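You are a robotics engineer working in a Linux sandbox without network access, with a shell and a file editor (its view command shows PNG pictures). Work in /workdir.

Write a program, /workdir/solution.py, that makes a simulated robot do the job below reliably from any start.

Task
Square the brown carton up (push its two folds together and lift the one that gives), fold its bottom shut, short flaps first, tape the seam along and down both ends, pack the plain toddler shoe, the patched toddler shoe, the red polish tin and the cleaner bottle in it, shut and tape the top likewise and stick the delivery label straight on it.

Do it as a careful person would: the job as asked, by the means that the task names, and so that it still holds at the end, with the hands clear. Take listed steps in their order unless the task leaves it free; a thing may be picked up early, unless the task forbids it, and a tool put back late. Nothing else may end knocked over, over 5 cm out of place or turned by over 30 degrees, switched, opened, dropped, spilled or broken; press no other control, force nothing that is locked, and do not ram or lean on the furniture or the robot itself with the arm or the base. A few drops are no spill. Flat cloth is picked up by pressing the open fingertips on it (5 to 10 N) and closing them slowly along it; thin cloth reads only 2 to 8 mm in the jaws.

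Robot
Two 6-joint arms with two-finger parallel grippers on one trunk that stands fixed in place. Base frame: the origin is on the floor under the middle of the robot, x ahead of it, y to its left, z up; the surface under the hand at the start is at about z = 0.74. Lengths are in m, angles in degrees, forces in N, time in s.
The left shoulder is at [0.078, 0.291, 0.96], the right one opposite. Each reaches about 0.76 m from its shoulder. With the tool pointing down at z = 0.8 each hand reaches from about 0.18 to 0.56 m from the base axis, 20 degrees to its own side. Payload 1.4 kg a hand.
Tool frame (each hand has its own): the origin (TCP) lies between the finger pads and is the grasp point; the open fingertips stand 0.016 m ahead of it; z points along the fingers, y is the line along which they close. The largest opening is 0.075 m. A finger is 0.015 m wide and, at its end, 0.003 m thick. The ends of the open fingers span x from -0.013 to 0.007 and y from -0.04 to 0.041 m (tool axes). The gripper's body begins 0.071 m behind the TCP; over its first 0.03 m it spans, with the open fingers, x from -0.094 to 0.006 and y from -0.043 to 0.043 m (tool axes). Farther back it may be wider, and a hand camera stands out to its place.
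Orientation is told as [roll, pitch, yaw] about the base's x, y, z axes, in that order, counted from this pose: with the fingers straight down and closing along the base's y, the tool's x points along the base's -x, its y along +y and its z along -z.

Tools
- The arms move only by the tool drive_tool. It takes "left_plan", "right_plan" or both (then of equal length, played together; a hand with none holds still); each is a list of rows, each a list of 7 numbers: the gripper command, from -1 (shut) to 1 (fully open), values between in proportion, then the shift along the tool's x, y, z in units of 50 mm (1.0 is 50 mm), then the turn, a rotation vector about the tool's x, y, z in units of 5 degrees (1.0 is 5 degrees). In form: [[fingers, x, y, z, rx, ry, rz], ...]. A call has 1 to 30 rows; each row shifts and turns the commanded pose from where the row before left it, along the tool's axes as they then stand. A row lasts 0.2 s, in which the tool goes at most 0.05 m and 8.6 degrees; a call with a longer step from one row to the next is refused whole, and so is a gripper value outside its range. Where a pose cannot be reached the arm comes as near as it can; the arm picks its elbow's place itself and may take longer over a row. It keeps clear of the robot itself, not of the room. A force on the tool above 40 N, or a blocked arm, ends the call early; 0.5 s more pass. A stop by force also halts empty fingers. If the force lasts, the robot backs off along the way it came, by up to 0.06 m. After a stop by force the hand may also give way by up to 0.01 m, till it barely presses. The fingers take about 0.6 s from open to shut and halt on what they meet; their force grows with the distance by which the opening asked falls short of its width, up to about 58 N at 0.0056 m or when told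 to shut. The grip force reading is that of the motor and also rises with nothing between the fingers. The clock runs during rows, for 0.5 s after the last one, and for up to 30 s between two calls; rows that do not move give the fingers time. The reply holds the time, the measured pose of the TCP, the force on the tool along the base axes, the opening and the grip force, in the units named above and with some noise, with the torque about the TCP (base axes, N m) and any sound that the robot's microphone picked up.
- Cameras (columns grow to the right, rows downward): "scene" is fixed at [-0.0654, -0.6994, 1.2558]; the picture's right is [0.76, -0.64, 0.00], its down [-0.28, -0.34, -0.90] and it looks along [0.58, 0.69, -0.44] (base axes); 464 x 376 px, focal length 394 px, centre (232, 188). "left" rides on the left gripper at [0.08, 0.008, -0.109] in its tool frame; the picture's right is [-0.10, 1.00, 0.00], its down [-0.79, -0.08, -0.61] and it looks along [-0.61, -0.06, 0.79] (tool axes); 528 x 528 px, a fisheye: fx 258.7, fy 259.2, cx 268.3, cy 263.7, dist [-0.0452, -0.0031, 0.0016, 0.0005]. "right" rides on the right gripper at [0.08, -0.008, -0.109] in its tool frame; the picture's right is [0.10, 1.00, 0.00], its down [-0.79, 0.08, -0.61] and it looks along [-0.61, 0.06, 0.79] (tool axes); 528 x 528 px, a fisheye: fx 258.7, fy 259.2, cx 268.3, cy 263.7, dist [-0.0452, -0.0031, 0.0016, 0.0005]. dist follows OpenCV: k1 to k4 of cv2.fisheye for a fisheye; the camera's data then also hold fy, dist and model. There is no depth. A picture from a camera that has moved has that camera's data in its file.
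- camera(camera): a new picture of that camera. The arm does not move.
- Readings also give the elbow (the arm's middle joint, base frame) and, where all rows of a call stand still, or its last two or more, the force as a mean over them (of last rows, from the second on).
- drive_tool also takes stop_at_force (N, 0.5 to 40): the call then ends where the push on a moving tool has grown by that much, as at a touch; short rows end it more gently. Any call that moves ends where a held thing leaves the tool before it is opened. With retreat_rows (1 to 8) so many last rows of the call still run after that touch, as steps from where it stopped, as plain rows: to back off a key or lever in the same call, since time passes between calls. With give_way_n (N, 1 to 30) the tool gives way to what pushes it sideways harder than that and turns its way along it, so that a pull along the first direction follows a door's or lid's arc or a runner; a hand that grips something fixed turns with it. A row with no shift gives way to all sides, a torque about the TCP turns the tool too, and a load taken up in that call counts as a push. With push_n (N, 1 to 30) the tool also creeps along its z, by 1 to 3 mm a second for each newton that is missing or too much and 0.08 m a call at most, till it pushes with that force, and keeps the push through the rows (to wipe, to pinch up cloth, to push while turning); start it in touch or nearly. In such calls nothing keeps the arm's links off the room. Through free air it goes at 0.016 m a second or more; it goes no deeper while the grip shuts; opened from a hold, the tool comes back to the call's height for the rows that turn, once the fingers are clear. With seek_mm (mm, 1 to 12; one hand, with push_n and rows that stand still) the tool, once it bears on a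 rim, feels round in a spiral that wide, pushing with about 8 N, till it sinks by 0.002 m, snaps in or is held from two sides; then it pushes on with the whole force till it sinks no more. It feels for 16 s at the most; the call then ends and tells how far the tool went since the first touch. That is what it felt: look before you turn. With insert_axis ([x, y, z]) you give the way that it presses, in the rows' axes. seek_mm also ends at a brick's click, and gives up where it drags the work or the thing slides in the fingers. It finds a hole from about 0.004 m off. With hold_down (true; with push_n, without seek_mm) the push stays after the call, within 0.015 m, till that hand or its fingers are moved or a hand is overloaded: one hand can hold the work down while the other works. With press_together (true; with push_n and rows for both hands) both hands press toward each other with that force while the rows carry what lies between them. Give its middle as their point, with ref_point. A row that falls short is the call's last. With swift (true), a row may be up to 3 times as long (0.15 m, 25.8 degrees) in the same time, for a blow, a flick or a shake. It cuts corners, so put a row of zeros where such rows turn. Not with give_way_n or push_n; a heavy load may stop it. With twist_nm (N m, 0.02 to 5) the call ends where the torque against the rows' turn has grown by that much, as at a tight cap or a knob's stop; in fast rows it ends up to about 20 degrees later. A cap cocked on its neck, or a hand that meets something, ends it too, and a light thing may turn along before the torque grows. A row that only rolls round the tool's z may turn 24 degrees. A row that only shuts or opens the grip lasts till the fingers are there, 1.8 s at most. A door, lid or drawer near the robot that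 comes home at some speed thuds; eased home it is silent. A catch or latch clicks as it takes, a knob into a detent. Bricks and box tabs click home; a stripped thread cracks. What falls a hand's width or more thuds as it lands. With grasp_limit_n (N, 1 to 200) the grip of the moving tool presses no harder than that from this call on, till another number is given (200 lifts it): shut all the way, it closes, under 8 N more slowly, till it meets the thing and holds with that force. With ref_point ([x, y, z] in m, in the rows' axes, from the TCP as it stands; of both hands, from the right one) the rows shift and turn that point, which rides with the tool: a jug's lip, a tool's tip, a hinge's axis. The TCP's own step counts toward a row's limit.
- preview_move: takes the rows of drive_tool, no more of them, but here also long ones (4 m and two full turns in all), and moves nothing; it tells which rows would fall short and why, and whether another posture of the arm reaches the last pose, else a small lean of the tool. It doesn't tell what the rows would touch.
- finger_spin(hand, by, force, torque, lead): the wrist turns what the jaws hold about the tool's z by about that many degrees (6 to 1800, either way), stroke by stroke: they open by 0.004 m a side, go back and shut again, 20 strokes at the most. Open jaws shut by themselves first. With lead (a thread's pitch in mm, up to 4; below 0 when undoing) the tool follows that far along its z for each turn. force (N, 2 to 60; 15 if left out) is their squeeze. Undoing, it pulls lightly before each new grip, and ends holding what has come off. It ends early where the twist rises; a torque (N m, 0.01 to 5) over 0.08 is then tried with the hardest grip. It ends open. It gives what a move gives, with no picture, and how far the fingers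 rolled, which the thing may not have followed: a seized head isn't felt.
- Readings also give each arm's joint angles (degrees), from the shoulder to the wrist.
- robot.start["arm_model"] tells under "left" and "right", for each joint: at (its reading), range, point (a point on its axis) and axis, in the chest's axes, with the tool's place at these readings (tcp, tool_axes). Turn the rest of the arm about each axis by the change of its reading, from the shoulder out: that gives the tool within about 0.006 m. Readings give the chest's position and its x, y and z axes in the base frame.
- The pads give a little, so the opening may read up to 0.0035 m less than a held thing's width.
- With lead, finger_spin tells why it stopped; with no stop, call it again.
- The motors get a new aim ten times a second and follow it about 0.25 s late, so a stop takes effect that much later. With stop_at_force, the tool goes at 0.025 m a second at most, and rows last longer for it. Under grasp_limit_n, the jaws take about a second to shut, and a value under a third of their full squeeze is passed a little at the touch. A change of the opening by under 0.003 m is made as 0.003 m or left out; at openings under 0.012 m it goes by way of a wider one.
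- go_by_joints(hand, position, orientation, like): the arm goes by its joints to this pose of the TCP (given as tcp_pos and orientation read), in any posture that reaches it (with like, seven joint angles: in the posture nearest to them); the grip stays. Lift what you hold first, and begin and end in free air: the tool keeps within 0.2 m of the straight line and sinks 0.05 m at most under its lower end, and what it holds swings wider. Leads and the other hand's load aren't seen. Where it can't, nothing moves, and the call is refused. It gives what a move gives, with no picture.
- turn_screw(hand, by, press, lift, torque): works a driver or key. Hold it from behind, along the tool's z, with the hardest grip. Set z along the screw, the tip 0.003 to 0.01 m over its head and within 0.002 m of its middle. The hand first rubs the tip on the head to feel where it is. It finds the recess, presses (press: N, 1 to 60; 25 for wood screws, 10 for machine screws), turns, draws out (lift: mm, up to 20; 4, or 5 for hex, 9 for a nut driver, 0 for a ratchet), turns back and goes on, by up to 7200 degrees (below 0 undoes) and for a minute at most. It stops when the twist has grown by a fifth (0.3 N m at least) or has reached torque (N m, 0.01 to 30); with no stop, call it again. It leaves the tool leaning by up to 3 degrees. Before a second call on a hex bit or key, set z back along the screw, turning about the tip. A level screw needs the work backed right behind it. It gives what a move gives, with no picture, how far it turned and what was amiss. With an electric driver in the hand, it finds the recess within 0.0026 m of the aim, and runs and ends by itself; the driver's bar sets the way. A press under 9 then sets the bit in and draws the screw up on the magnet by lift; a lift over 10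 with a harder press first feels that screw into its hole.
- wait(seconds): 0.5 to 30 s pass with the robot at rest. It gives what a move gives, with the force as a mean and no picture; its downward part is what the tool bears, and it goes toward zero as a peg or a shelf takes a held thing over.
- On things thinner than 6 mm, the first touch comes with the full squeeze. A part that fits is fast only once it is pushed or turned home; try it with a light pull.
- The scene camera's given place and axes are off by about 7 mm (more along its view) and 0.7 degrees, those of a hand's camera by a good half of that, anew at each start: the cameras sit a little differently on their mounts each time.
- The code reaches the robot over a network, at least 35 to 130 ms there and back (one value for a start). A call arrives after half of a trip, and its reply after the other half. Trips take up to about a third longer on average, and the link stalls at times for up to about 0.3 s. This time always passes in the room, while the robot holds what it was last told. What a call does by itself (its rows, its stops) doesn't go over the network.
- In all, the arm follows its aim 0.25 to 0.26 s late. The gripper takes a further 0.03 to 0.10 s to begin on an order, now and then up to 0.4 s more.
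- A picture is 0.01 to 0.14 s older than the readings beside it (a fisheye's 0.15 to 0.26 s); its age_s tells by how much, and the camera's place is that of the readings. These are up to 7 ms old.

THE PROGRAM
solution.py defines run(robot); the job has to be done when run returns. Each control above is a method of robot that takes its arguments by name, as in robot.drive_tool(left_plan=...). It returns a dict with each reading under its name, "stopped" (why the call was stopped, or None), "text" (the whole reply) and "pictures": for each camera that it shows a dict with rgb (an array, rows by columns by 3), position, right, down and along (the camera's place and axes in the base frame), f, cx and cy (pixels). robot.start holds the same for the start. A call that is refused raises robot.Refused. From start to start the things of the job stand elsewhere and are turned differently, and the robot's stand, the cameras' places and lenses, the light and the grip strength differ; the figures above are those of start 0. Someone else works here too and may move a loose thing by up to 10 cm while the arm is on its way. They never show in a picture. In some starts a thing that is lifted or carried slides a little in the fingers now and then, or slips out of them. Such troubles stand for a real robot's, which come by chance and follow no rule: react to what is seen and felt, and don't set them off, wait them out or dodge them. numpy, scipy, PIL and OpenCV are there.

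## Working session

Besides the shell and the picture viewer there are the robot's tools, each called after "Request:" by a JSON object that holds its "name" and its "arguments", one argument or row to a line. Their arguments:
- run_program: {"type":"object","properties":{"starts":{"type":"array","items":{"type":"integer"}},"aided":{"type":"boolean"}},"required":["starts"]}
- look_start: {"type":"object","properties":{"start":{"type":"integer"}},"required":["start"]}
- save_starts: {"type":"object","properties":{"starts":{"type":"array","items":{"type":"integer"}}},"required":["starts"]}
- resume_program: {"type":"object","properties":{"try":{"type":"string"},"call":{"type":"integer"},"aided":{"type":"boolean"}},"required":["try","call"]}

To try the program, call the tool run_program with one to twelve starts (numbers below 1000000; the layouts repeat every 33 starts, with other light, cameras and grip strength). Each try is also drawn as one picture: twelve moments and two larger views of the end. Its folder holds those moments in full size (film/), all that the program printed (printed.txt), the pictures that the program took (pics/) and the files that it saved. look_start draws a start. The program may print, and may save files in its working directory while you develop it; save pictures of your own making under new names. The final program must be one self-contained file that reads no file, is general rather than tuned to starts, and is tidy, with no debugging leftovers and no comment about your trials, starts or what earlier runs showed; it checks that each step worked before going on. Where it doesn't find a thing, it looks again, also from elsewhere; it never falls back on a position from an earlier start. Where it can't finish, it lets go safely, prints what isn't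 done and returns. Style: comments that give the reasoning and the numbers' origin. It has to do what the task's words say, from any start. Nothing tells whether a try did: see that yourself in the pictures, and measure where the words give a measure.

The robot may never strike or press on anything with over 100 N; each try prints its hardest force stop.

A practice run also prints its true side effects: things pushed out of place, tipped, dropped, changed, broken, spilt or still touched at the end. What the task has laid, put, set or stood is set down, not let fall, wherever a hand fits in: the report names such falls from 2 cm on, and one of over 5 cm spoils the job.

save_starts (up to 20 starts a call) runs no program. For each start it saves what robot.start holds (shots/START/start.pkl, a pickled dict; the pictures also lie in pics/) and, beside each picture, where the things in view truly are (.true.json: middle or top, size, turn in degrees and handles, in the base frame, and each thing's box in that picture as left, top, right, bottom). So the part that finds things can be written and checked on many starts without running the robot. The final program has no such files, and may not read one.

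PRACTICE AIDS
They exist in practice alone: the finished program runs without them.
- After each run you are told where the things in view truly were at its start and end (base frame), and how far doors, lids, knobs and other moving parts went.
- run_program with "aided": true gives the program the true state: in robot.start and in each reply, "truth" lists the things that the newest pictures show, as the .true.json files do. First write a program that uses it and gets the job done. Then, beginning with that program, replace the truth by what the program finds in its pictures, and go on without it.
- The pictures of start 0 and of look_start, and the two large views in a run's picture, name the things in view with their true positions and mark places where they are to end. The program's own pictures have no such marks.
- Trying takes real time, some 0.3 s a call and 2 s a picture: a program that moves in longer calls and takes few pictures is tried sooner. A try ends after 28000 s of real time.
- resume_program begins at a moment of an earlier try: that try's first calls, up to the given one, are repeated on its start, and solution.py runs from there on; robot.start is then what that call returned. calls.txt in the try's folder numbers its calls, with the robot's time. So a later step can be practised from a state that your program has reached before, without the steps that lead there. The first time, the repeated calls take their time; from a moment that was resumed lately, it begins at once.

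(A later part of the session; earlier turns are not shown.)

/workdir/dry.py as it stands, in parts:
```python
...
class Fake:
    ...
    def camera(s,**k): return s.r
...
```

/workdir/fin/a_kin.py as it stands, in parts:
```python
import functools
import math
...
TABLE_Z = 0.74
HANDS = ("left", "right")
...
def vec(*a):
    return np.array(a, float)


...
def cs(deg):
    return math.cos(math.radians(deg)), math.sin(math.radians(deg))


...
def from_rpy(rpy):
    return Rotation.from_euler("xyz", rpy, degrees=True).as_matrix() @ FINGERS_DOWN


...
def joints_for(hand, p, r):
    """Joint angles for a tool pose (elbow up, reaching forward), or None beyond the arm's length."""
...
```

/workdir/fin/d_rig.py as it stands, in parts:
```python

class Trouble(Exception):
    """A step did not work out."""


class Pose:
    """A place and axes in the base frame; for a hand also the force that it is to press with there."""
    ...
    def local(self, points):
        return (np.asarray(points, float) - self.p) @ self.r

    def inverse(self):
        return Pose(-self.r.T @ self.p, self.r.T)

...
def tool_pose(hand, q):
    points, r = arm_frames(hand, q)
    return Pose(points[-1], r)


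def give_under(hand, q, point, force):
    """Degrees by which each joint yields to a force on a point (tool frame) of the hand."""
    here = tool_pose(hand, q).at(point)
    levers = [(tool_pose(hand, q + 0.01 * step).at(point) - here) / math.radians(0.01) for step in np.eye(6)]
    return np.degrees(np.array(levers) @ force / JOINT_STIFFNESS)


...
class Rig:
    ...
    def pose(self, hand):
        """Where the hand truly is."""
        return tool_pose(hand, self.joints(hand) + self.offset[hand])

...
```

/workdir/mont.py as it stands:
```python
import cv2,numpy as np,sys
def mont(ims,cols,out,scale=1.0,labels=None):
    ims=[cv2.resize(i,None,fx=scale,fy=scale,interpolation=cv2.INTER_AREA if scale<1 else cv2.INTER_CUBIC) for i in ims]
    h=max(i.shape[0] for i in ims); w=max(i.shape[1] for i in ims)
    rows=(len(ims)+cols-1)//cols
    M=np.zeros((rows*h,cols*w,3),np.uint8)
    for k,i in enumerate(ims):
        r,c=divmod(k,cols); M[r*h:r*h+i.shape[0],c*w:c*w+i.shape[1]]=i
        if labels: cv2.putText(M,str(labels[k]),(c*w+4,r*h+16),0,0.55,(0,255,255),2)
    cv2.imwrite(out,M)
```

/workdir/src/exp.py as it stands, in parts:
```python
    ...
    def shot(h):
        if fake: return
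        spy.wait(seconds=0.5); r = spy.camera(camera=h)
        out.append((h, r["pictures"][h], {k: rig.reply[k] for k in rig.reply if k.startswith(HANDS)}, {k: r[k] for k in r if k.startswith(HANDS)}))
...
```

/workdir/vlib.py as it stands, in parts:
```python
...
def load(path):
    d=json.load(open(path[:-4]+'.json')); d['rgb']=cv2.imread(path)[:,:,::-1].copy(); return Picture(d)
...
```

Request:
{"name": "run_program", "arguments": {
  "starts": [7,13,15,19,21,31],
  "aided": true
}}

```text
start 7: the program ran to its end; ended at 75 s after 58 calls; force stops 0; side effects: none; picture: runs/068_start7/film.png
truly, at the start (base frame, m): brown carton middle [0.341, -0.132, 0.742], turned -103.0 degrees; plain toddler shoe middle [0.297, 0.27, 0.761], turned -32.0 degrees; brown carton inside top [0.292, -0.122, 0.828], turned -103.0 degrees; patched toddler shoe middle [0.231, 0.091, 0.761], turned 64.0 degrees; red polish tin middle [0.563, 0.111, 0.752], turned 117.0 degrees; cleaner bottle middle [0.456, 0.102, 0.784], turned -172.0 degrees; delivery label middle [0.43, 0.252, 0.815], turned -107.0 degrees; brown carton left bottom flap middle [0.256, -0.077, 0.749], turned to 0.0 degrees (shut 90.0, open 0.0); brown carton front bottom flap middle [0.244, -0.111, 0.742], turned to 0.0 degrees (shut 90.0, open 0.0); brown carton left wall middle [0.348, -0.098, 0.749], turned to 2.0 degrees (shut 90.0, open 0.0); label feeder middle [0.455, 0.245, 0.777], turned -107.0 degrees; brown carton left top flap middle [0.441, -0.119, 0.749], turned to 0.0 degrees (shut 90.0, open 0.0); brown carton front top flap middle [0.437, -0.154, 0.742], turned to 0.0 degrees (shut 90.0, open 0.0); brown carton back bottom flap middle [0.207, -0.276, 0.752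], turned to 0.0 degrees (shut 90.0, open 0.0); brown carton back wall middle [0.304, -0.298, 0.752], turned to 178.0 degrees (shut 90.0, open 0.0); brown carton right bottom flap middle [0.203, -0.312, 0.745], turned to -0.0 degrees (shut 90.0, open 0.0)
truly, at the end (base frame, m): brown carton middle [0.341, -0.132, 0.742], turned -103.0 degrees; plain toddler shoe middle [0.297, 0.27, 0.761], turned -32.0 degrees; brown carton inside top [0.292, -0.122, 0.828], turned -103.0 degrees; patched toddler shoe middle [0.231, 0.091, 0.761], turned 64.0 degrees; red polish tin middle [0.563, 0.111, 0.752], turned 117.0 degrees; cleaner bottle middle [0.456, 0.102, 0.784], turned -172.0 degrees; delivery label middle [0.43, 0.252, 0.815], turned -107.0 degrees; label feeder middle [0.455, 0.245, 0.777], turned -107.0 degrees; brown carton back top flap middle [0.4, -0.32, 0.752], turned to 0.0 degrees (shut 90.0, open 0.0); brown carton right top flap middle [0.388, -0.353, 0.745], turned to -0.0 degrees (shut 90.0, open 0.0); brown carton back wall middle [0.304, -0.298, 0.752], turned to 178.0 degrees (shut 90.0, open 0.0); brown carton right wall middle [0.296, -0.333, 0.745], turned to 2.0 degrees (shut 90.0, open 0.0); red tape gun middle [0.445, -0.488, 0.769], turned 9.0 degrees
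truly, parts that move: brown carton left bottom flap turns from 90 (shut) to 0 (open) degrees: 0 at the start, 0 to 0 on the way, 0 at the end; brown carton front bottom flap turns from 90 (shut) to 0 (open) degrees: 0 at the start, 0 to 0 on the way, 0 at the end; brown carton left wall turns from 90 (shut) to 0 (open) degrees: 2 at the start, 2 to 2 on the way, 2 at the end; brown carton left top flap turns from 90 (shut) to 0 (open) degrees: 0 at the start, 0 to 0 on the way, 0 at the end; brown carton front top flap turns from 90 (shut) to 0 (open) degrees: 0 at the start, 0 to 0 on the way, 0 at the end; brown carton back bottom flap turns from 90 (shut) to 0 (open) degrees: 0 at the start, 0 to 0 on the way, 0 at the end; brown carton back wall turns from 90 (shut) to 0 (open) degrees: 178 at the start, 178 to 178 on the way, 178 at the end; brown carton right bottom flap turns from 90 (shut) to 0 (open) degrees: -0 at the start, -0 to -0 on the way, -0 at the end

start 13: the program ran to its end; ended at 72 s after 58 calls; force stops 0; side effects: none; picture: runs/068_start13/film.png
truly, at the start (base frame, m): brown carton middle [0.405, -0.21, 0.742], turned -74.0 degrees; plain toddler shoe middle [0.334, 0.185, 0.761], turned 31.0 degrees; brown carton inside top [0.357, -0.224, 0.828], turned -74.0 degrees; patched toddler shoe middle [0.286, 0.026, 0.761], turned 81.0 degrees; red polish tin middle [0.417, -0.013, 0.752], turned -92.0 degrees; cleaner bottle middle [0.495, 0.037, 0.784], turned -173.0 degrees; delivery label middle [0.499, 0.145, 0.815], turned -74.0 degrees; brown carton left bottom flap middle [0.304, -0.202, 0.749], turned to 0.0 degrees (shut 90.0, open 0.0); brown carton front bottom flap middle [0.31, -0.237,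 0.742], turned to 0.0 degrees (shut 90.0, open 0.0); brown carton left wall middle [0.396, -0.176, 0.749], turned to 2.0 degrees (shut 90.0, open 0.0); brown carton left top flap middle [0.487, -0.151, 0.749], turned to 0.0 degrees (shut 90.0, open 0.0); brown carton front top flap middle [0.5, -0.184, 0.742], turned to 0.0 degrees (shut 90.0, open 0.0); brown carton back bottom flap middle [0.355, -0.4, 0.752], turned to 0.0 degrees (shut 90.0, open 0.0); label feeder middle [0.524, 0.152, 0.777], turned -74.0 degrees; brown carton back wall middle [0.451, -0.374, 0.752], turned to 178.0 degrees (shut 90.0, open 0.0); brown carton right bottom flap middle [0.369, -0.433, 0.745], turned to -0.0 degrees (shut 90.0, open 0.0)
truly, at the end (base frame, m): plain toddler shoe middle [0.334, 0.185, 0.761], turned 31.0 degrees; brown carton inside top [0.357, -0.224, 0.828], turned -74.0 degrees; patched toddler shoe middle [0.286, 0.026, 0.761], turned 81.0 degrees; red polish tin middle [0.417, -0.013, 0.752], turned -92.0 degrees; cleaner bottle middle [0.495, 0.037, 0.784], turned -173.0 degrees; delivery label middle [0.499, 0.145, 0.815], turned -74.0 degrees; brown carton back bottom flap middle [0.355, -0.4, 0.752], turned to 0.0 degrees (shut 90.0, open 0.0); brown carton back wall middle [0.451, -0.374, 0.752], turned to 178.0 degrees (shut 90.0, open 0.0); brown carton right bottom flap middle [0.369, -0.433, 0.745], turned to -0.0 degrees (shut 90.0, open 0.0); brown carton right wall middle [0.46, -0.408, 0.745], turned to 2.0 degrees (shut 90.0, open 0.0)
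truly, parts that move: brown carton left bottom flap turns from 90 (shut) to 0 (open) degrees: 0 at the start, 0 to 0 on the way, 0 at the end; brown carton front bottom flap turns from 90 (shut) to 0 (open) degrees: 0 at the start, 0 to 0 on the way, 0 at the end; brown carton left wall turns from 90 (shut) to 0 (open) degrees: 2 at the start, 2 to 2 on the way, 2 at the end; brown carton left top flap turns from 90 (shut) to 0 (open) degrees: 0 at the start, 0 to 0 on the way, 0 at the end; brown carton front top flap turns from 90 (shut) to 0 (open) degrees: 0 at the start, 0 to 0 on the way, 0 at the end; brown carton back bottom flap turns from 90 (shut) to 0 (open) degrees: 0 at the start, 0 to 0 on the way, 0 at the end; brown carton back wall turns from 90 (shut) to 0 (open) degrees: 178 at the start, 178 to 178 on the way, 178 at the end; brown carton right bottom flap turns from 90 (shut) to 0 (open) degrees: -0 at the start, -0 to -0 on the way, -0 at the end

start 15: the program ran to its end; ended at 76 s after 58 calls; force stops 0; side effects: none; picture: runs/068_start15/film.png
truly, at the start (base frame, m): plain toddler shoe middle [0.526, 0.193, 0.761], turned -6.0 degrees; brown carton inside top [0.453, -0.16, 0.828], turned -78.0 degrees; patched toddler shoe middle [0.422, 0.175, 0.761], turned 5.0 degrees; red polish tin middle [0.7, 0.027, 0.752], turned -61.0 degrees; cleaner bottle middle [0.732, 0.125, 0.784], turned 83.0 degrees; delivery label middle [0.647, 0.243, 0.815], turned -81.0 degrees; brown carton left bottom flap middle [0.401, -0.135, 0.749], turned to 0.0 degrees (shut 90.0, open 0.0); brown carton front bottom flap middle [0.405, -0.17, 0.742], turned to 0.0 degrees (shut 90.0, open 0.0); brown carton left wall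 middle [0.494, -0.116, 0.749], turned to 2.0 degrees (shut 90.0, open 0.0); brown carton back bottom flap middle [0.439, -0.337, 0.752], turned to 0.0 degrees (shut 90.0, open 0.0); brown carton right bottom flap middle [0.45, -0.37, 0.745], turned to -0.0 degrees (shut 90.0, open 0.0); brown carton back wall middle [0.536, -0.317, 0.752], turned to 178.0 degrees (shut 90.0, open 0.0); brown carton left top flap middle [0.587, -0.097, 0.749], turned to 0.0 degrees (shut 90.0, open 0.0); brown carton front top flap middle [0.598, -0.13, 0.742], turned to 0.0 degrees (shut 90.0, open 0.0); brown carton right wall middle [0.543, -0.351, 0.745], turned to 2.0 degrees (shut 90.0, open 0.0); brown carton back top flap middle [0.633, -0.297, 0.752], turned to 0.0 degrees (shut 90.0, open 0.0)
truly, at the end (base frame, m): brown carton middle [0.502, -0.15, 0.742], turned -78.0 degrees; plain toddler shoe middle [0.526, 0.193, 0.761], turned -6.0 degrees; brown carton inside top [0.453, -0.16, 0.828], turned -78.0 degrees; patched toddler shoe middle [0.422, 0.175, 0.761], turned 5.0 degrees; red polish tin middle [0.7, 0.027, 0.752], turned -61.0 degrees; cleaner bottle middle [0.732, 0.125, 0.784], turned 83.0 degrees; delivery label middle [0.647, 0.243, 0.815], turned -81.0 degrees; brown carton back bottom flap middle [0.439, -0.337, 0.752], turned to 0.0 degrees (shut 90.0, open 0.0); brown carton right bottom flap middle [0.45, -0.37, 0.745], turned to -0.0 degrees (shut 90.0, open 0.0)
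truly, parts that move: brown carton left bottom flap turns from 90 (shut) to 0 (open) degrees: 0 at the start, 0 to 0 on the way, 0 at the end; brown carton front bottom flap turns from 90 (shut) to 0 (open) degrees: 0 at the start, 0 to 0 on the way, 0 at the end; brown carton left wall turns from 90 (shut) to 0 (open) degrees: 2 at the start, 2 to 2 on the way, 2 at the end; brown carton back bottom flap turns from 90 (shut) to 0 (open) degrees: 0 at the start, 0 to 0 on the way, 0 at the end; brown carton right bottom flap turns from 90 (shut) to 0 (open) degrees: -0 at the start, -0 to -0 on the way, -0 at the end; brown carton back wall turns from 90 (shut) to 0 (open) degrees: 178 at the start, 178 to 178 on the way, 178 at the end; brown carton left top flap turns from 90 (shut) to 0 (open) degrees: 0 at the start, 0 to 0 on the way, 0 at the end; brown carton front top flap turns from 90 (shut) to 0 (open) degrees: 0 at the start, 0 to 0 on the way, 0 at the end

start 19: the program ran to its end; ended at 74 s after 58 calls; force stops 0; side effects: none; picture: runs/068_start19/film.png
truly, at the start (base frame, m): brown carton middle [0.379, -0.086, 0.742], turned -111.0 degrees; plain toddler shoe middle [0.267, 0.332, 0.761], turned 79.0 degrees; brown carton inside top [0.332, -0.068, 0.828], turned -111.0 degrees; patched toddler shoe middle [0.261, 0.137, 0.761], turned 74.0 degrees; red polish tin middle [0.422, 0.126, 0.752], turned -95.0 degrees; cleaner bottle middle [0.611, 0.121, 0.784], turned -178.0 degrees; delivery label middle [0.408, 0.26, 0.815], turned -75.0 degrees; label feeder middle [0.433, 0.266, 0.777], turned -75.0 degrees; brown carton front bottom flap middle [0.287, -0.05, 0.742], turned to 0.0 degrees (shut 90.0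, open 0.0); brown carton left bottom flap middle [0.303, -0.019, 0.749], turned to 0.0 degrees (shut 90.0, open 0.0); brown carton back bottom flap middle [0.225, -0.208, 0.752], turned to 0.0 degrees (shut 90.0, open 0.0); brown carton left wall middle [0.391, -0.053, 0.749], turned to 2.0 degrees (shut 90.0, open 0.0); brown carton back wall middle [0.317, -0.244, 0.752], turned to 178.0 degrees (shut 90.0, open 0.0); brown carton right bottom flap middle [0.216, -0.242, 0.745], turned to -0.0 degrees (shut 90.0, open 0.0); brown carton right wall middle [0.304, -0.277, 0.745], turned to 2.0 degrees (shut 90.0, open 0.0); brown carton left top flap middle [0.48, -0.088, 0.749], turned to 0.0 degrees (shut 90.0, open 0.0)
truly, at the end (base frame, m): brown carton middle [0.379, -0.086, 0.742], turned -111.0 degrees; plain toddler shoe middle [0.267, 0.332, 0.761], turned 79.0 degrees; brown carton inside top [0.332, -0.068, 0.828], turned -111.0 degrees; patched toddler shoe middle [0.261, 0.137, 0.761], turned 74.0 degrees; red polish tin middle [0.422, 0.126, 0.752], turned -95.0 degrees; cleaner bottle middle [0.611, 0.121, 0.784], turned -178.0 degrees; delivery label middle [0.408, 0.26, 0.815], turned -75.0 degrees; label feeder middle [0.433, 0.266, 0.777], turned -75.0 degrees; brown carton back top flap middle [0.409, -0.28, 0.752], turned to 0.0 degrees (shut 90.0, open 0.0); brown carton right top flap middle [0.392, -0.311, 0.745], turned to -0.0 degrees (shut 90.0, open 0.0); brown carton back wall middle [0.317, -0.244, 0.752], turned to 178.0 degrees (shut 90.0, open 0.0); brown carton right wall middle [0.304, -0.277, 0.745], turned to 2.0 degrees (shut 90.0, open 0.0); red tape gun middle [0.479, -0.504, 0.769], turned 15.0 degrees
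truly, parts that move: brown carton front bottom flap turns from 90 (shut) to 0 (open) degrees: 0 at the start, 0 to 0 on the way, 0 at the end; brown carton left bottom flap turns from 90 (shut) to 0 (open) degrees: 0 at the start, 0 to 0 on the way, 0 at the end; brown carton back bottom flap turns from 90 (shut) to 0 (open) degrees: 0 at the start, 0 to 0 on the way, 0 at the end; brown carton left wall turns from 90 (shut) to 0 (open) degrees: 2 at the start, 2 to 2 on the way, 2 at the end; brown carton back wall turns from 90 (shut) to 0 (open) degrees: 178 at the start, 178 to 178 on the way, 178 at the end; brown carton right bottom flap turns from 90 (shut) to 0 (open) degrees: -0 at the start, -0 to -0 on the way, -0 at the end; brown carton right wall turns from 90 (shut) to 0 (open) degrees: 2 at the start, 2 to 2 on the way, 2 at the end; brown carton left top flap turns from 90 (shut) to 0 (open) degrees: 0 at the start, 0 to 0 on the way, 0 at the end

start 21: the program ran to its end; ended at 73 s after 58 calls; force stops 0; side effects: none; picture: runs/068_start21/film.png
truly, at the start (base frame, m): brown carton middle [0.485, -0.061, 0.742], turned -77.0 degrees; plain toddler shoe middle [0.532, 0.259, 0.761], turned 151.0 degrees; brown carton inside top [0.437, -0.072, 0.828], turned -77.0 degrees; patched toddler shoe middle [0.43, 0.127, 0.761], turned -94.0 degrees; red polish tin middle [0.561, 0.135, 0.752], turned -93.0 degrees; cleaner bottle middle [0.704, 0.004, 0.784], turned 91.0 degrees; delivery label middle [0.696, 0.203, 0.815], turned -66.0 degrees; brown carton front bottom flap middle [0.389, -0.084, 0.742], turned to 0.0 degrees (shut 90.0, open 0.0); brown carton left bottom flap middle [0.385, -0.049, 0.749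], turned to 0.0 degrees (shut 90.0, open 0.0); brown carton back bottom flap middle [0.429, -0.249, 0.752], turned to 0.0 degrees (shut 90.0, open 0.0); brown carton left wall middle [0.477, -0.026, 0.749], turned to 2.0 degrees (shut 90.0, open 0.0); brown carton right bottom flap middle [0.441, -0.282, 0.745], turned to -0.0 degrees (shut 90.0, open 0.0); brown carton back wall middle [0.525, -0.226, 0.752], turned to 178.0 degrees (shut 90.0, open 0.0); brown carton right wall middle [0.533, -0.26, 0.745], turned to 2.0 degrees (shut 90.0, open 0.0); brown carton left top flap middle [0.569, -0.004, 0.749], turned to 0.0 degrees (shut 90.0, open 0.0); brown carton front top flap middle [0.581, -0.038, 0.742], turned to 0.0 degrees (shut 90.0, open 0.0)
truly, at the end (base frame, m): brown carton middle [0.485, -0.061, 0.742], turned -77.0 degrees; plain toddler shoe middle [0.532, 0.259, 0.761], turned 151.0 degrees; brown carton inside top [0.437, -0.072, 0.828], turned -77.0 degrees; patched toddler shoe middle [0.43, 0.127, 0.761], turned -94.0 degrees; red polish tin middle [0.561, 0.135, 0.752], turned -93.0 degrees; cleaner bottle middle [0.704, 0.004, 0.784], turned 91.0 degrees; delivery label middle [0.696, 0.203, 0.815], turned -66.0 degrees; brown carton back bottom flap middle [0.429, -0.249, 0.752], turned to 0.0 degrees (shut 90.0, open 0.0); brown carton right bottom flap middle [0.441, -0.282, 0.745], turned to -0.0 degrees (shut 90.0, open 0.0)
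truly, parts that move: brown carton front bottom flap turns from 90 (shut) to 0 (open) degrees: 0 at the start, 0 to 0 on the way, 0 at the end; brown carton left bottom flap turns from 90 (shut) to 0 (open) degrees: 0 at the start, 0 to 0 on the way, 0 at the end; brown carton back bottom flap turns from 90 (shut) to 0 (open) degrees: 0 at the start, 0 to 0 on the way, 0 at the end; brown carton left wall turns from 90 (shut) to 0 (open) degrees: 2 at the start, 2 to 2 on the way, 2 at the end; brown carton right bottom flap turns from 90 (shut) to 0 (open) degrees: -0 at the start, -0 to -0 on the way, -0 at the end; brown carton back wall turns from 90 (shut) to 0 (open) degrees: 178 at the start, 178 to 178 on the way, 178 at the end; brown carton right wall turns from 90 (shut) to 0 (open) degrees: 2 at the start, 2 to 2 on the way, 2 at the end; brown carton left top flap turns from 90 (shut) to 0 (open) degrees: 0 at the start, 0 to 0 on the way, 0 at the end

start 31: the program ran to its end; ended at 75 s after 58 calls; force stops 0; side effects: none; picture: runs/068_start31/film.png
truly, at the start (base frame, m): brown carton middle [0.311, -0.137, 0.742], turned -71.0 degrees; plain toddler shoe middle [0.294, 0.234, 0.761], turned 50.0 degrees; brown carton inside top [0.264, -0.153, 0.828], turned -71.0 degrees; patched toddler shoe middle [0.328, 0.074, 0.761], turned -92.0 degrees; red polish tin middle [0.499, -0.016, 0.752], turned 160.0 degrees; cleaner bottle middle [0.596, 0.079, 0.784], turned -68.0 degrees; delivery label middle [0.458, 0.184, 0.815], turned -94.0 degrees; brown carton left wall middle [0.299, -0.104, 0.749], turned to 2.0 degrees (shut 90.0, open 0.0); brown carton left bottom flap middle [0.21, -0.135, 0.749], turned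 to 0.0 degrees (shut 90.0, open 0.0); brown carton front bottom flap middle [0.218, -0.169, 0.742], turned to 0.0 degrees (shut 90.0, open 0.0); brown carton left top flap middle [0.389, -0.073, 0.749], turned to 0.0 degrees (shut 90.0, open 0.0); brown carton front top flap middle [0.404, -0.105, 0.742], turned to 0.0 degrees (shut 90.0, open 0.0); brown carton back wall middle [0.366, -0.298, 0.752], turned to 178.0 degrees (shut 90.0, open 0.0); brown carton back bottom flap middle [0.273, -0.33, 0.752], turned to 0.0 degrees (shut 90.0, open 0.0); brown carton back top flap middle [0.46, -0.265, 0.752], turned to 0.0 degrees (shut 90.0, open 0.0); brown carton right wall middle [0.378, -0.331, 0.745], turned to 2.0 degrees (shut 90.0, open 0.0)
truly, at the end (base frame, m): plain toddler shoe middle [0.294, 0.234, 0.761], turned 50.0 degrees; brown carton inside top [0.264, -0.153, 0.828], turned -71.0 degrees; patched toddler shoe middle [0.328, 0.074, 0.761], turned -92.0 degrees; red polish tin middle [0.499, -0.016, 0.752], turned 160.0 degrees; cleaner bottle middle [0.596, 0.079, 0.784], turned -68.0 degrees; delivery label middle [0.458, 0.184, 0.815], turned -94.0 degrees; brown carton back wall middle [0.366, -0.298, 0.752], turned to 178.0 degrees (shut 90.0, open 0.0); brown carton right wall middle [0.378, -0.331, 0.745], turned to 2.0 degrees (shut 90.0, open 0.0); brown carton back bottom flap middle [0.273, -0.33, 0.752], turned to 0.0 degrees (shut 90.0, open 0.0); brown carton right bottom flap middle [0.288, -0.362, 0.745], turned to -0.0 degrees (shut 90.0, open 0.0); brown carton back top flap middle [0.46, -0.265, 0.752], turned to 0.0 degrees (shut 90.0, open 0.0); brown carton right top flap middle [0.468, -0.3, 0.745], turned to -0.0 degrees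 (shut 90.0, open 0.0)
truly, parts that move: brown carton left wall turns from 90 (shut) to 0 (open) degrees: 2 at the start, 2 to 2 on the way, 2 at the end; brown carton left bottom flap turns from 90 (shut) to 0 (open) degrees: 0 at the start, 0 to 0 on the way, 0 at the end; brown carton front bottom flap turns from 90 (shut) to 0 (open) degrees: 0 at the start, 0 to 0 on the way, 0 at the end; brown carton left top flap turns from 90 (shut) to 0 (open) degrees: 0 at the start, 0 to 0 on the way, 0 at the end; brown carton front top flap turns from 90 (shut) to 0 (open) degrees: 0 at the start, 0 to 0 on the way, 0 at the end; brown carton back wall turns from 90 (shut) to 0 (open) degrees: 178 at the start, 178 to 178 on the way, 178 at the end; brown carton back bottom flap turns from 90 (shut) to 0 (open) degrees: 0 at the start, 0 to 0 on the way, 0 at the end; brown carton back top flap turns from 90 (shut) to 0 (open) degrees: 0 at the start, 0 to 0 on the way, 0 at the end
```

```bash
cd /workdir && cat > sv.py <<'E'
import pickle,glob,cv2,numpy as np
def survey(s, run='068'):
    out,truth=pickle.load(open(f'runs/{run}_start{s}/survey.pkl','rb')); return out,truth
E
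python3 - <<'E'
from sv import *
from mont import mont
out,truth=survey(7)
print(out[0][1].keys(), out[0][3].keys(), truth.get('red tape gun'))
mont([o[1]['rgb'][:,:,::-1] for o in out[:18]],6,'v/m1.png',0.6,list(range(18)))
E
```

```text
dict_keys(['position', 'right', 'down', 'along', 'f', 'cx', 'cy', 'fy', 'dist', 'model', 'age_s', 'rgb']) dict_keys([]) {'name': 'red tape gun', 'centre': [0.445, -0.488, 0.769], 'size': [0.307, 0.125, 0.058], 'yaw': 9.0, 'tilt': 0, 'foot_top_z': [0.74, 0.798], 'handles': [[0.355, -0.521, 0.769]]}
```

View /workdir/v/m1.png

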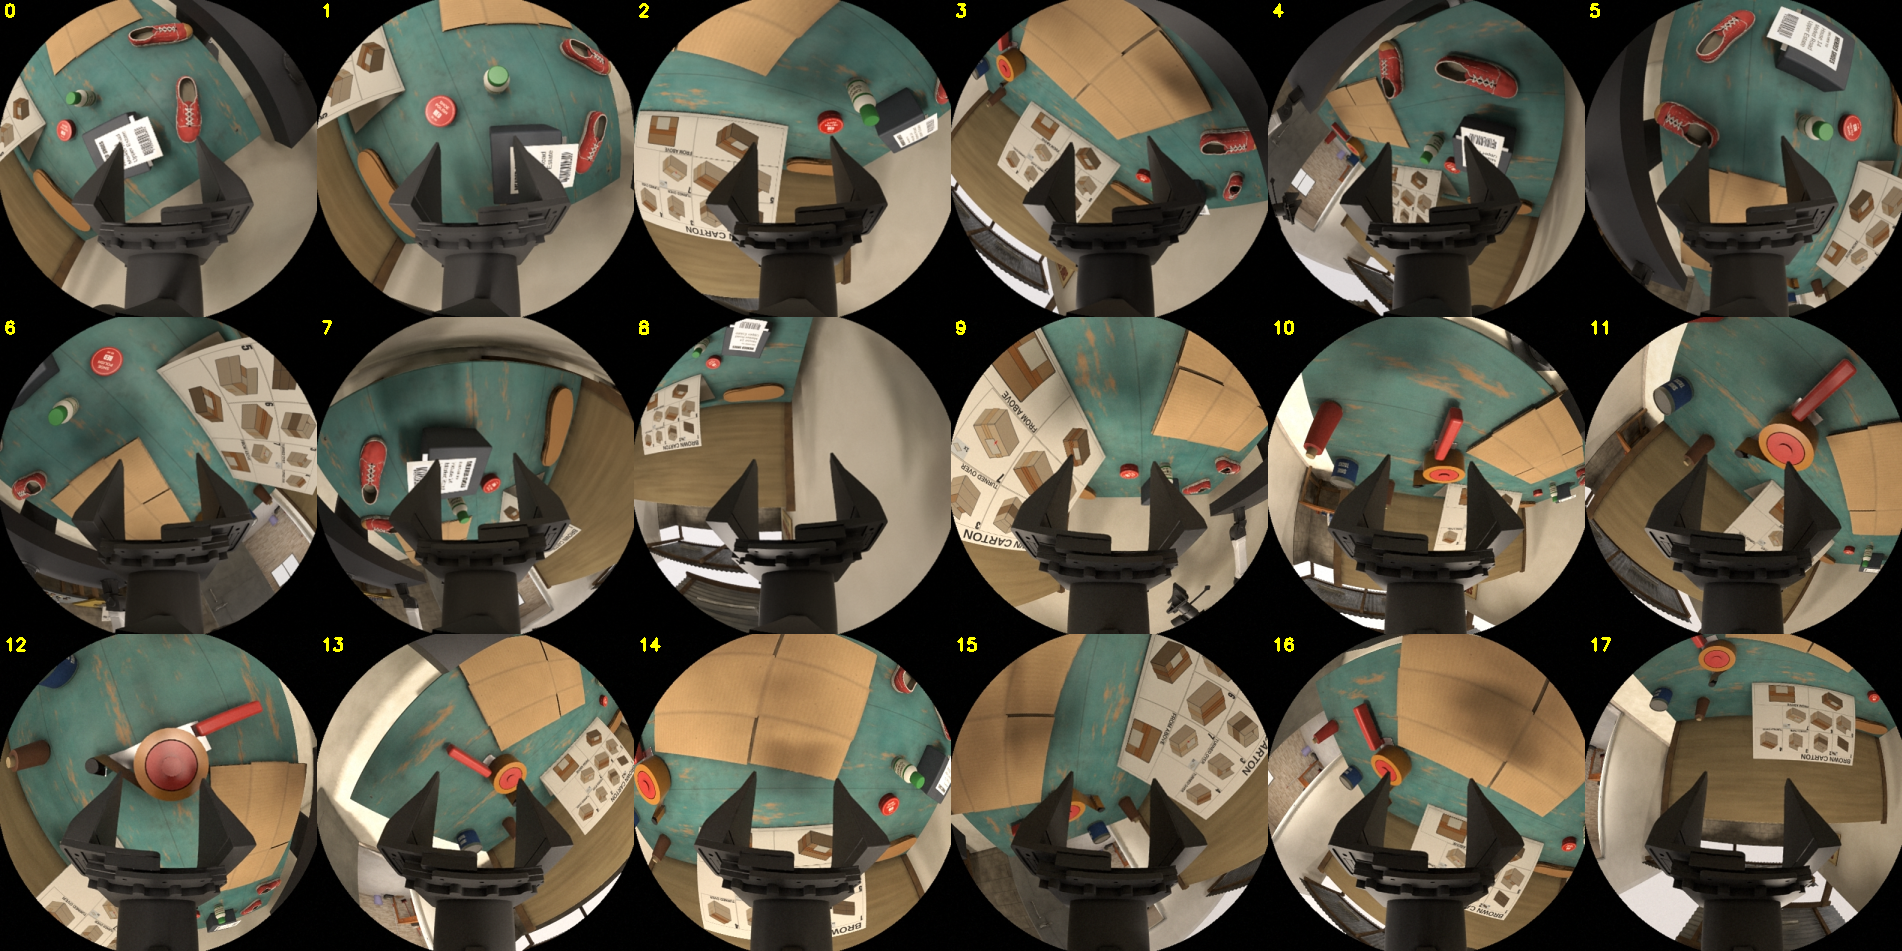

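```bash
cd /workdir && cat > fin/b_cam.py <<'E'


class Picture:
    """A hand camera's fisheye picture with its lens and pose: maps between pixels and places."""

    def __init__(self, data):
        self.rgb = np.asarray(data["rgb"])
        u, _, vt = np.linalg.svd(np.column_stack([data["right"], data["down"], data["along"]]))
        self.pose = Pose(data["position"], u @ vt)
        self.f = vec(data["f"], data["fy"])
        self.c = vec(data["cx"], data["cy"]) - 0.5  # the pixels' middles lie on whole numbers here
        self.angles = np.linspace(0, 1.6, 400)
        self.radii = self.angles * (1 + sum(k * self.angles ** (2 * i + 2) for i, k in enumerate(data["dist"])))

    def pixels(self, points):
        q = self.pose.local(points)
        out = np.maximum(np.hypot(q[..., :1], q[..., 1:2]), 1e-12)
        return q[..., :2] / out * np.interp(np.arctan2(out, q[..., 2:]), self.angles, self.radii) * self.f + self.c

    def rays(self, pixels):
        q = (np.asarray(pixels, float) - self.c) / self.f
        out = np.maximum(np.hypot(q[..., :1], q[..., 1:]), 1e-12)
        angle = np.interp(out, self.radii, self.angles)
        return np.concatenate([q / out * np.sin(angle), np.cos(angle)], axis=-1) @ self.pose.r.T

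    def sample(self, image, points):
        """The values of an image of this picture's size where the points show in it."""
        at = self.pixels(points).astype(np.float32)
        return cv2.remap(image, at[..., 0], at[..., 1], cv2.INTER_LINEAR)
E
python3 - <<'E'
s=open('/workdir/fin/d_rig.py').read()
a=s.index('class Trouble'); b=s.index('def give_under')
head=s[a:b]; open('/workdir/fin/d_rig.py','w').write('\n\n'+s[b:])
open('/workdir/fin/a_kin.py','a').write('\n\n'+head.rstrip()+'\n')
E
cat > off.py <<'E'
import pickle,glob,time,sys
for f in sorted(glob.glob('/workdir/fin/[a-g]_*.py')): exec(compile(open(f).read(),f,'exec'))
np.set_printoptions(precision=3,suppress=True,linewidth=200)
def log(*a): print(*a)
from mont import mont
def survey(s, run='068'):
    out,truth=pickle.load(open(f'runs/{run}_start{s}/survey.pkl','rb')); st=pickle.load(open(f'shots/{s}/start.pkl','rb'))
    return out,truth,st
E
python3 - <<'E'
exec(open('off.py').read())
for s in (7,13,15,19,21,31):
    out,truth,st=survey(s)
    for h in HANDS:
        M=[]
        for hh,d,r,_ in out+[(h,st['pictures'][h],st,0)]:
            if hh!=h: continue
            P=Picture(d); m=Pose(r[h+'_tcp_pos'],from_rpy(r[h+'_orientation'])).inverse()@P.pose
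            M.append([*m.p*1000,*np.degrees(Rotation.from_matrix(m.r).as_rotvec())])
        M=np.array(M); 
        T=[]
        for hh,d,r,_ in out:
            if hh!=h: continue
            im=cv2.blur(d['rgb'],(3,3)).astype(float)+1; t=(im[...,1]>1.3*im[...,0])&(im[...,2]>1.2*im[...,0])&(im[...,1]>30)
            T.append(np.median(im[t],axis=0))
        T=np.array(T)
        print(s,h,M[-1].round(2),M.std(0).round(2),'teal',np.median(T,0),(T[:,0]/T[:,1]).std().round(3),(T[:,2]/T[:,1]).std().round(3),T[:,1].min(),T[:,1].max())
print(st['pictures']['left']['right'],st['pictures']['left']['position'])
E
```

```text
7 left [  79.77    8.17 -109.61  -28.41  -31.27   91.79] [0.26 0.43 0.23 0.08 0.09 0.04] teal [70. 98. 89.] 0.008 0.006 90.0 122.0
7 right [  78.85   -8.12 -110.3   -30.5   -27.68   81.09] [0.43 0.7  0.59 0.08 0.07 0.09] teal [ 81. 113. 100.] 0.009 0.021 92.0 136.0
13 left [  79.69    8.04 -109.76  -28.33  -31.29   91.77] [0.4  0.48 0.31 0.15 0.15 0.05] teal [66. 92. 87.] 0.008 0.005 86.0 109.0
13 right [  79.53   -8.75 -109.95  -30.48  -27.69   81.16] [0.49 0.48 0.38 0.07 0.05 0.07] teal [ 80. 108. 103.] 0.01 0.005 95.0 126.0
15 left [  79.35    7.68 -109.82  -28.36  -31.25   91.77] [0.36 0.39 0.26 0.08 0.09 0.07] teal [ 79. 114. 109.] 0.009 0.003 89.0 136.0
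15 right [  79.84   -9.25 -110.01  -30.48  -27.59   81.19] [0.7  0.58 0.38 0.09 0.07 0.08] teal [ 80. 114. 106.] 0.012 0.003 94.0 134.0
19 left [  79.94    7.8  -109.85  -28.33  -31.41   91.68] [0.3  0.45 0.52 0.11 0.16 0.06] teal [ 78. 111. 106.] 0.007 0.004 82.0 128.0
19 right [  80.53   -8.55 -109.86  -30.41  -27.62   81.  ] [0.46 0.62 0.47 0.07 0.07 0.06] teal [ 72. 101.  96.] 0.009 0.009 88.0 125.0
21 left [  80.04    7.31 -109.75  -28.43  -31.37   91.7 ] [0.61 0.47 0.32 0.06 0.09 0.04] teal [ 70. 105. 100.] 0.008 0.004 92.0 121.0
21 right [  81.26   -7.91 -110.46  -30.46  -27.67   81.05] [0.61 0.66 0.4  0.09 0.06 0.1 ] teal [62. 90. 86.] 0.008 0.004 78.0 117.0
31 left [  79.93    7.31 -109.4   -28.62  -31.41   91.8 ] [0.44 0.51 0.46 0.09 0.14 0.07] teal [ 74. 102.  93.] 0.01 0.005 92.0 105.0
31 right [  81.36   -8.01 -109.8   -30.7   -27.82   81.11] [0.7  0.68 0.4  0.05 0.08 0.12] teal [ 89. 123. 113.] 0.01 0.004 96.0 141.0
[ 0.103  0.995 -0.004] [0.169 0.119 1.135]
```

```bash
cd /workdir && cat > fin/e_calib.py <<'E'


MAP_X, MAP_Y = (0.08, 0.92), (-0.95, 0.6)  # the part of the table's plane that is looked at


def table_grid(step):
    """Places on the table's plane: rows run along x, columns along y."""
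    x, y = np.meshgrid(np.arange(*MAP_X, step), np.arange(*MAP_Y, step), indexing="ij")
    return np.stack([x, y, np.full_like(x, TABLE_Z)], axis=-1)


def tints(picture):
    """log(red / green) and log(blue / green) of each pixel: they hardly change with light and shade."""
    rgb = np.log(cv2.GaussianBlur(picture.rgb.astype(np.float32), (0, 0), 0.7) + 2)
    return rgb[..., 0::2] - rgb[..., 1:2]


def is_teal(picture):
    """The table's paint, loosely: about 0.7 of red and 0.93 of blue to its green, whatever the colour cast."""
    tint = tints(picture)
    return (tint[..., 0] < -0.2) & (tint[..., 1] > -0.25) & (picture.rgb[..., 1] > 25)


def table_marks(picture):
    """The scuffs in the table's paint, seen as from straight above: their places and SIFT descriptors."""
    grid = table_grid(0.001)
    paint = picture.sample(is_teal(picture).astype(np.uint8), grid)
    paint = cv2.erode(cv2.morphologyEx(paint, cv2.MORPH_CLOSE, np.ones((25, 25))), np.ones((15, 15)))
    paint &= np.linalg.norm(grid - picture.pose.p, axis=-1) < 0.6  # farther off, a scuff is a blur
    scuffs = np.clip((picture.sample(tints(picture)[..., 0], grid) + 0.8) * 200, 0, 255).astype(np.uint8)
    sift = cv2.SIFT_create(contrastThreshold=0.012, edgeThreshold=20)
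    spots = list({k.pt: cv2.KeyPoint(*k.pt, k.size, 0, k.response, k.octave)
                  for k in sift.detect(scuffs, paint) if k.size < 16}.values())
    if len(spots) < 8:
        return None
    spots, looks = sift.compute(scuffs, spots)
    return grid[0, 0] + 0.001 * np.array([(k.pt[1], k.pt[0], 0) for k in spots]), looks


def shared_marks(pictures):
    """Marks that two pictures share: both pictures' numbers, and the ray to the mark in each camera's axes."""
    marks = [table_marks(picture) for picture in pictures]
    pairs, rays = [], []
    for i, j in itertools.combinations([i for i, m in enumerate(marks) if m], 2):
        unlike = spatial.distance.cdist(marks[i][1], marks[j][1])
        unlike[spatial.distance.cdist(marks[i][0], marks[j][0]) > 0.1] = 1e4  # 6 degrees at 0.4 m, twice over
        best, second = np.sort(unlike, axis=1)[:, :2].T
        sure = (best < 0.8 * second) & (best < 250)
        a, b = marks[i][0][sure], marks[j][0][unlike.argmin(axis=1)[sure]]
        agree = cv2.findHomography(a[:, :2], b[:, :2], cv2.RANSAC, 0.002)[1] if len(a) >= 8 else None
        if agree is not None and agree.sum() >= 8:
            for k in np.random.default_rng(0).permutation(np.flatnonzero(agree))[:25]:
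                pairs.append((i, j))
                rays.append((pictures[i].pose.local(a[k]), pictures[j].pose.local(b[k])))
    return np.array(pairs), np.array(rays)


def nudged(pose, by):
    return pose @ Pose(by[:3], Rotation.from_rotvec(np.radians(by[3:])).as_matrix())


def calibrate(shots, mounts):
    """Finds each arm's joint offsets and its camera's true mount from pictures of the table.

    A shot is (hand, joint readings, picture). The rays to a mark have to meet on the table. What is unknown
    is counted in its likely size: offsets of 2 degrees, a mount off by 4 mm and 0.5 degrees, and for each
    picture 1 mm and 0.2 degrees of play in the gears. The pictures get their true poses.
    """
    pairs, rays = shared_marks([picture for _, _, picture in shots])
    seen = np.bincount(pairs.ravel().astype(int), minlength=len(shots))
    if min(sum(n > 0 for n, shot in zip(seen, shots) if shot[0] == h) for h in HANDS) < 5:
        raise Trouble("too few marks on the table to calibrate by")
    sizes = np.concatenate([np.tile(np.repeat((2, 2, 0.004, 0.5), 3), 2), np.tile(np.repeat((0.001, 0.2), 3), len(shots))])

    def model(x):
        x = (x * sizes).reshape(-1, 6)
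        offsets = {h: x[2 * i] for i, h in enumerate(HANDS)}
        true_mounts = {h: nudged(mounts[h], x[2 * i + 1]) for i, h in enumerate(HANDS)}
        return offsets, true_mounts, [nudged(tool_pose(h, q + offsets[h]) @ true_mounts[h], play)
                                      for (h, q, _), play in zip(shots, x[4:])]

    def misses(x):
        poses = model(x)[2]
        eyes, axes = np.array([p.p for p in poses])[pairs], np.array([p.r for p in poses])[pairs]
        ways = np.einsum("...ij,...j", axes, rays)
        sights = ways * (TABLE_Z - eyes[..., 2:]) / ways[..., 2:]
        apart = (eyes + sights)[:, 0, :2] - (eyes + sights)[:, 1, :2]
        # A mark is good to 2 mrad, more on a slanting ray.
        return (apart / (0.002 * np.mean(np.sum(sights ** 2, axis=-1) / -sights[..., 2], axis=1))[:, None]).ravel()

    x = np.zeros(len(sizes))
    for turn, tolerance in enumerate((100, 20, 6, 3, 2, 2, 2, 2)):
        miss = misses(x)
        if turn in (0, 2):
            slopes = np.column_stack([(misses(x + 0.01 * step) - miss) / 0.01 for step in np.eye(len(x))])
        weighed = slopes.T / (1 + (miss / tolerance) ** 2)
        x = x - np.linalg.solve(weighed @ slopes + np.eye(len(x)), weighed @ miss + x)
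    offsets, true_mounts, poses = model(x)
    log("calibrate", len(pairs), seen, "miss", np.median(abs(miss)).round(2), "play", np.sqrt(np.mean(x[24:] ** 2)).round(2))
    log(*[f"   {h} {offsets[h].round(2)} {(x * sizes)[6 + 12 * i:12 + 12 * i] * np.repeat((1000, 1), 3)}" for i, h in enumerate(HANDS)])
    for (_, _, picture), pose in zip(shots, poses):
        picture.pose = pose
    return offsets, true_mounts
E
sed -i 's/^import functools/import functools\nimport itertools/' fin/a_kin.py
cat > t_cal.py <<'E'
exec(open('off.py').read())
for s in (7,13,15,19,21,31):
    out,truth,st=survey(s); t=time.time()
    rd=lambda r,h: Pose(r[h+'_tcp_pos'],from_rpy(r[h+'_orientation']))
    mounts={h: rd(st,h).inverse()@Picture(st['pictures'][h]).pose for h in HANDS}
    shots=[(h,joints_for(h,rd(r,h).p,rd(r,h).r),Picture(d)) for h,d,r,_ in [(h,st['pictures'][h],st,0) for h in HANDS]+[o for i,o in enumerate(out[:18]) if i not in (8,17)]]
    off,m=calibrate(shots,mounts); print(s,round(time.time()-t,1))
    pickle.dump(([(h,q,p.pose.p,p.pose.r) for h,q,p in shots],off,{h:(v.p,v.r) for h,v in m.items()}),open(f'v/cal{s}.pkl','wb'))
E
python3 t_cal.py
```

```text
calibrate 1086 [178 178 193 201 163  54 110 182 164 122 102  54  49  68  53 171 110  20] miss 0.42 play 1.07
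   left [-0.42  0.41  0.07  0.    0.62  2.52] [ 1.655  2.529 -7.946 -0.33   0.085 -0.206]    right [-0.22  0.29 -0.   -1.06 -2.07 -0.92] [-1.108 -2.133  1.874 -0.34   0.165  0.101]
7 10.4
calibrate 1093 [184 218 168 175  91  84 136 174  46 118  61 108  38 129 109 144  95 108] miss 0.44 play 1.0
   left [-0.03  0.39  0.17 -0.35  0.74 -2.49] [ 0.429  3.76   0.12  -0.468 -0.213  0.018]    right [ 0.93  0.18  0.39 -0.89  1.76  2.27] [ 1.247 -0.716 -1.123 -0.29  -0.135  0.02 ]
13 10.1
calibrate 830 [ 55  76 215 174 173   0 128 155 166  96 112  22  36  44   8 141  49  10] miss 0.35 play 0.75
   left [ 0.77  0.8  -1.13 -0.81 -0.86  5.49] [-2.344  1.163 -4.78   0.108  0.244 -0.145]    right [-0.91  0.35  0.14  0.4   1.56  0.03] [ 4.078  0.746 -2.901  0.139  0.022 -0.154]
15 9.2
calibrate 1200 [147 154 191 171 130  83 123 151 163  75  79  96 119 115 145 206 138 114] miss 0.42 play 1.01
   left [0.45 0.3  0.29 0.43 0.47 1.39] [-1.99  -3.704 -6.033 -0.14   0.177  0.103]    right [-0.35  0.05  1.14  0.78 -0.02  2.72] [ 2.278 -2.067 -6.462 -0.732  0.076  0.182]
19 9.6
calibrate 1224 [155 191 169 181 147  76 121 194 101 118  59  94 146  75 129 255 109 128] miss 0.41 play 0.78
   left [-0.99  0.59  0.26  0.45 -1.21 -1.11] [ 4.484 -0.54  -4.055  0.075  0.002 -0.105]    right [ 0.5   0.1   0.15 -0.49 -0.17  0.56] [-0.238  4.262  4.527  0.02   0.007  0.05 ]
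21 9.1
calibrate 1133 [171 162 168 193 170  31 124 206 180 120 114  73  37  78  71 195 108  65] miss 0.39 play 0.77
   left [ 2.25  0.03  0.22 -2.14  3.15 -1.88] [ 7.713  0.291  2.026 -0.445 -0.1   -0.255]    right [-1.41  0.28  0.5   1.03 -0.99  1.03] [ 3.818  1.177 -4.814 -0.135  0.123  0.015]
31 9.4
```

```bash
cd /workdir && cat >> off.py <<'E'
def calibrated(s):
    out,truth,st=survey(s); S,off,m=pickle.load(open(f'v/cal{s}.pkl','rb'))
    D=[st['pictures'][h] for h in HANDS]+[o[1] for i,o in enumerate(out[:18]) if i not in (8,17)]
    shots=[]
    for (h,q,p,r),d in zip(S,D):
        P=Picture(d); P.pose=Pose(p,r); shots.append((h,q,P))
    return shots,off,{h:Pose(*v) for h,v in m.items()},truth
E
python3 - <<'E'
exec(open('off.py').read())
ims=[]
for s in (7,13,15,19,21,31):
    shots,off,m,truth=calibrated(s)
    for h in HANDS:
        P=[p for hh,q,p in shots if hh==h]
        im=np.median([p.rgb for p in P],axis=0).astype('uint8'); p=P[0]; p.pose=m[h]
        for sd in (-1,1):
            pts=[(-0.008,sd*.0375,.016),(0.001,sd*.0375,.016),(0.001,sd*.0405,.016),(0.005,sd*.0375,-.02),(0.01,sd*.0375,-.06)]
            px=p.pixels(pts); c=np.round(px[1]).astype(int); 
            crop=cv2.resize(im[c[1]-14:c[1]+26,c[0]-18:c[0]+18,::-1],None,fx=5,fy=5,interpolation=cv2.INTER_CUBIC)
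            for q in px: cv2.circle(crop,tuple(np.round((q-c+(18,14)+.5)*5-.5).astype(int)),2,(0,255,255),-1)
            ims.append(np.clip(crop*1.6,0,255).astype('uint8'))
mont(ims,8,'v/m1.png')
E
```

```text
(no output)
```

View /workdir/v/m1.png

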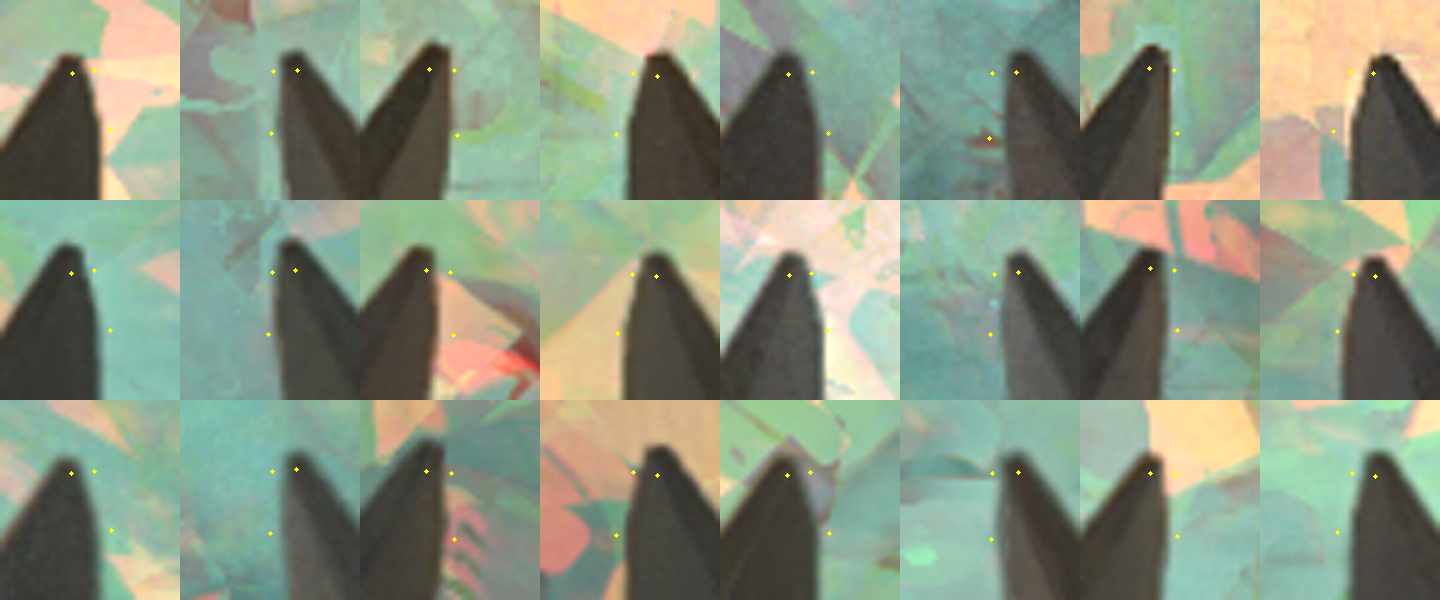

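```bash
cd /workdir
python3 - <<'E'
exec(open('off.py').read())
ims=[]
for s in (7,13,15,19,21,31):
    shots,off,m,truth=calibrated(s); g=table_grid(0.0025)
    O=[];T=[]
    for h,q,p in shots:
        o=p.sample(p.rgb,g).astype(float); l=p.pose.local(g); d=np.linalg.norm(l,axis=-1)
        px=p.pixels(g); ok=(l[...,2]/d>0.45)&(d<0.65)&(o.max(-1)>45)&((px[...,1]<300)|(abs(px[...,0]-268)>170))
        o[~ok]=np.nan; O.append(o); T.append(p.sample(is_teal(p).astype('uint8'),g)&(d<0.8))
    im=np.nan_to_num(np.nanmedian(O,axis=0)).astype('uint8')[:,:,::-1].copy()
    free=ndimage.binary_opening(ndimage.binary_closing(np.any(T,axis=0),iterations=2),iterations=1)
    im[free&~ndimage.binary_erosion(free)]=(0,255,255)
    P=lambda p:(int(round((p[1]-MAP_Y[0])/.0025)),int(round((p[0]-MAP_X[0])/.0025)))
    c=truth['inside']; e=vec(*cs(c['yaw'])); f=vec(-e[1],e[0]); c=np.array(c['top'][:2])+0.049*f+0.085*e
    cv2.polylines(im,[np.array([P(c+i*.205*e+j*.1405*f) for i,j in((1,1),(1,-1),(-1,-1),(-1,1))])],True,(255,0,255),1)
    for x in (.2,.4,.6,.8): 
        for y in (-.8,-.6,-.4,-.2,0,.2,.4): cv2.circle(im,P((x,y)),2,(255,255,255),-1)
    ims.append(im[::-1,::-1].copy())
mont(ims,3,'v/m1.png',1,[7,13,15,19,21,31])
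E
```

```text
<stdin>:10: RuntimeWarning: All-NaN slice encountered
```

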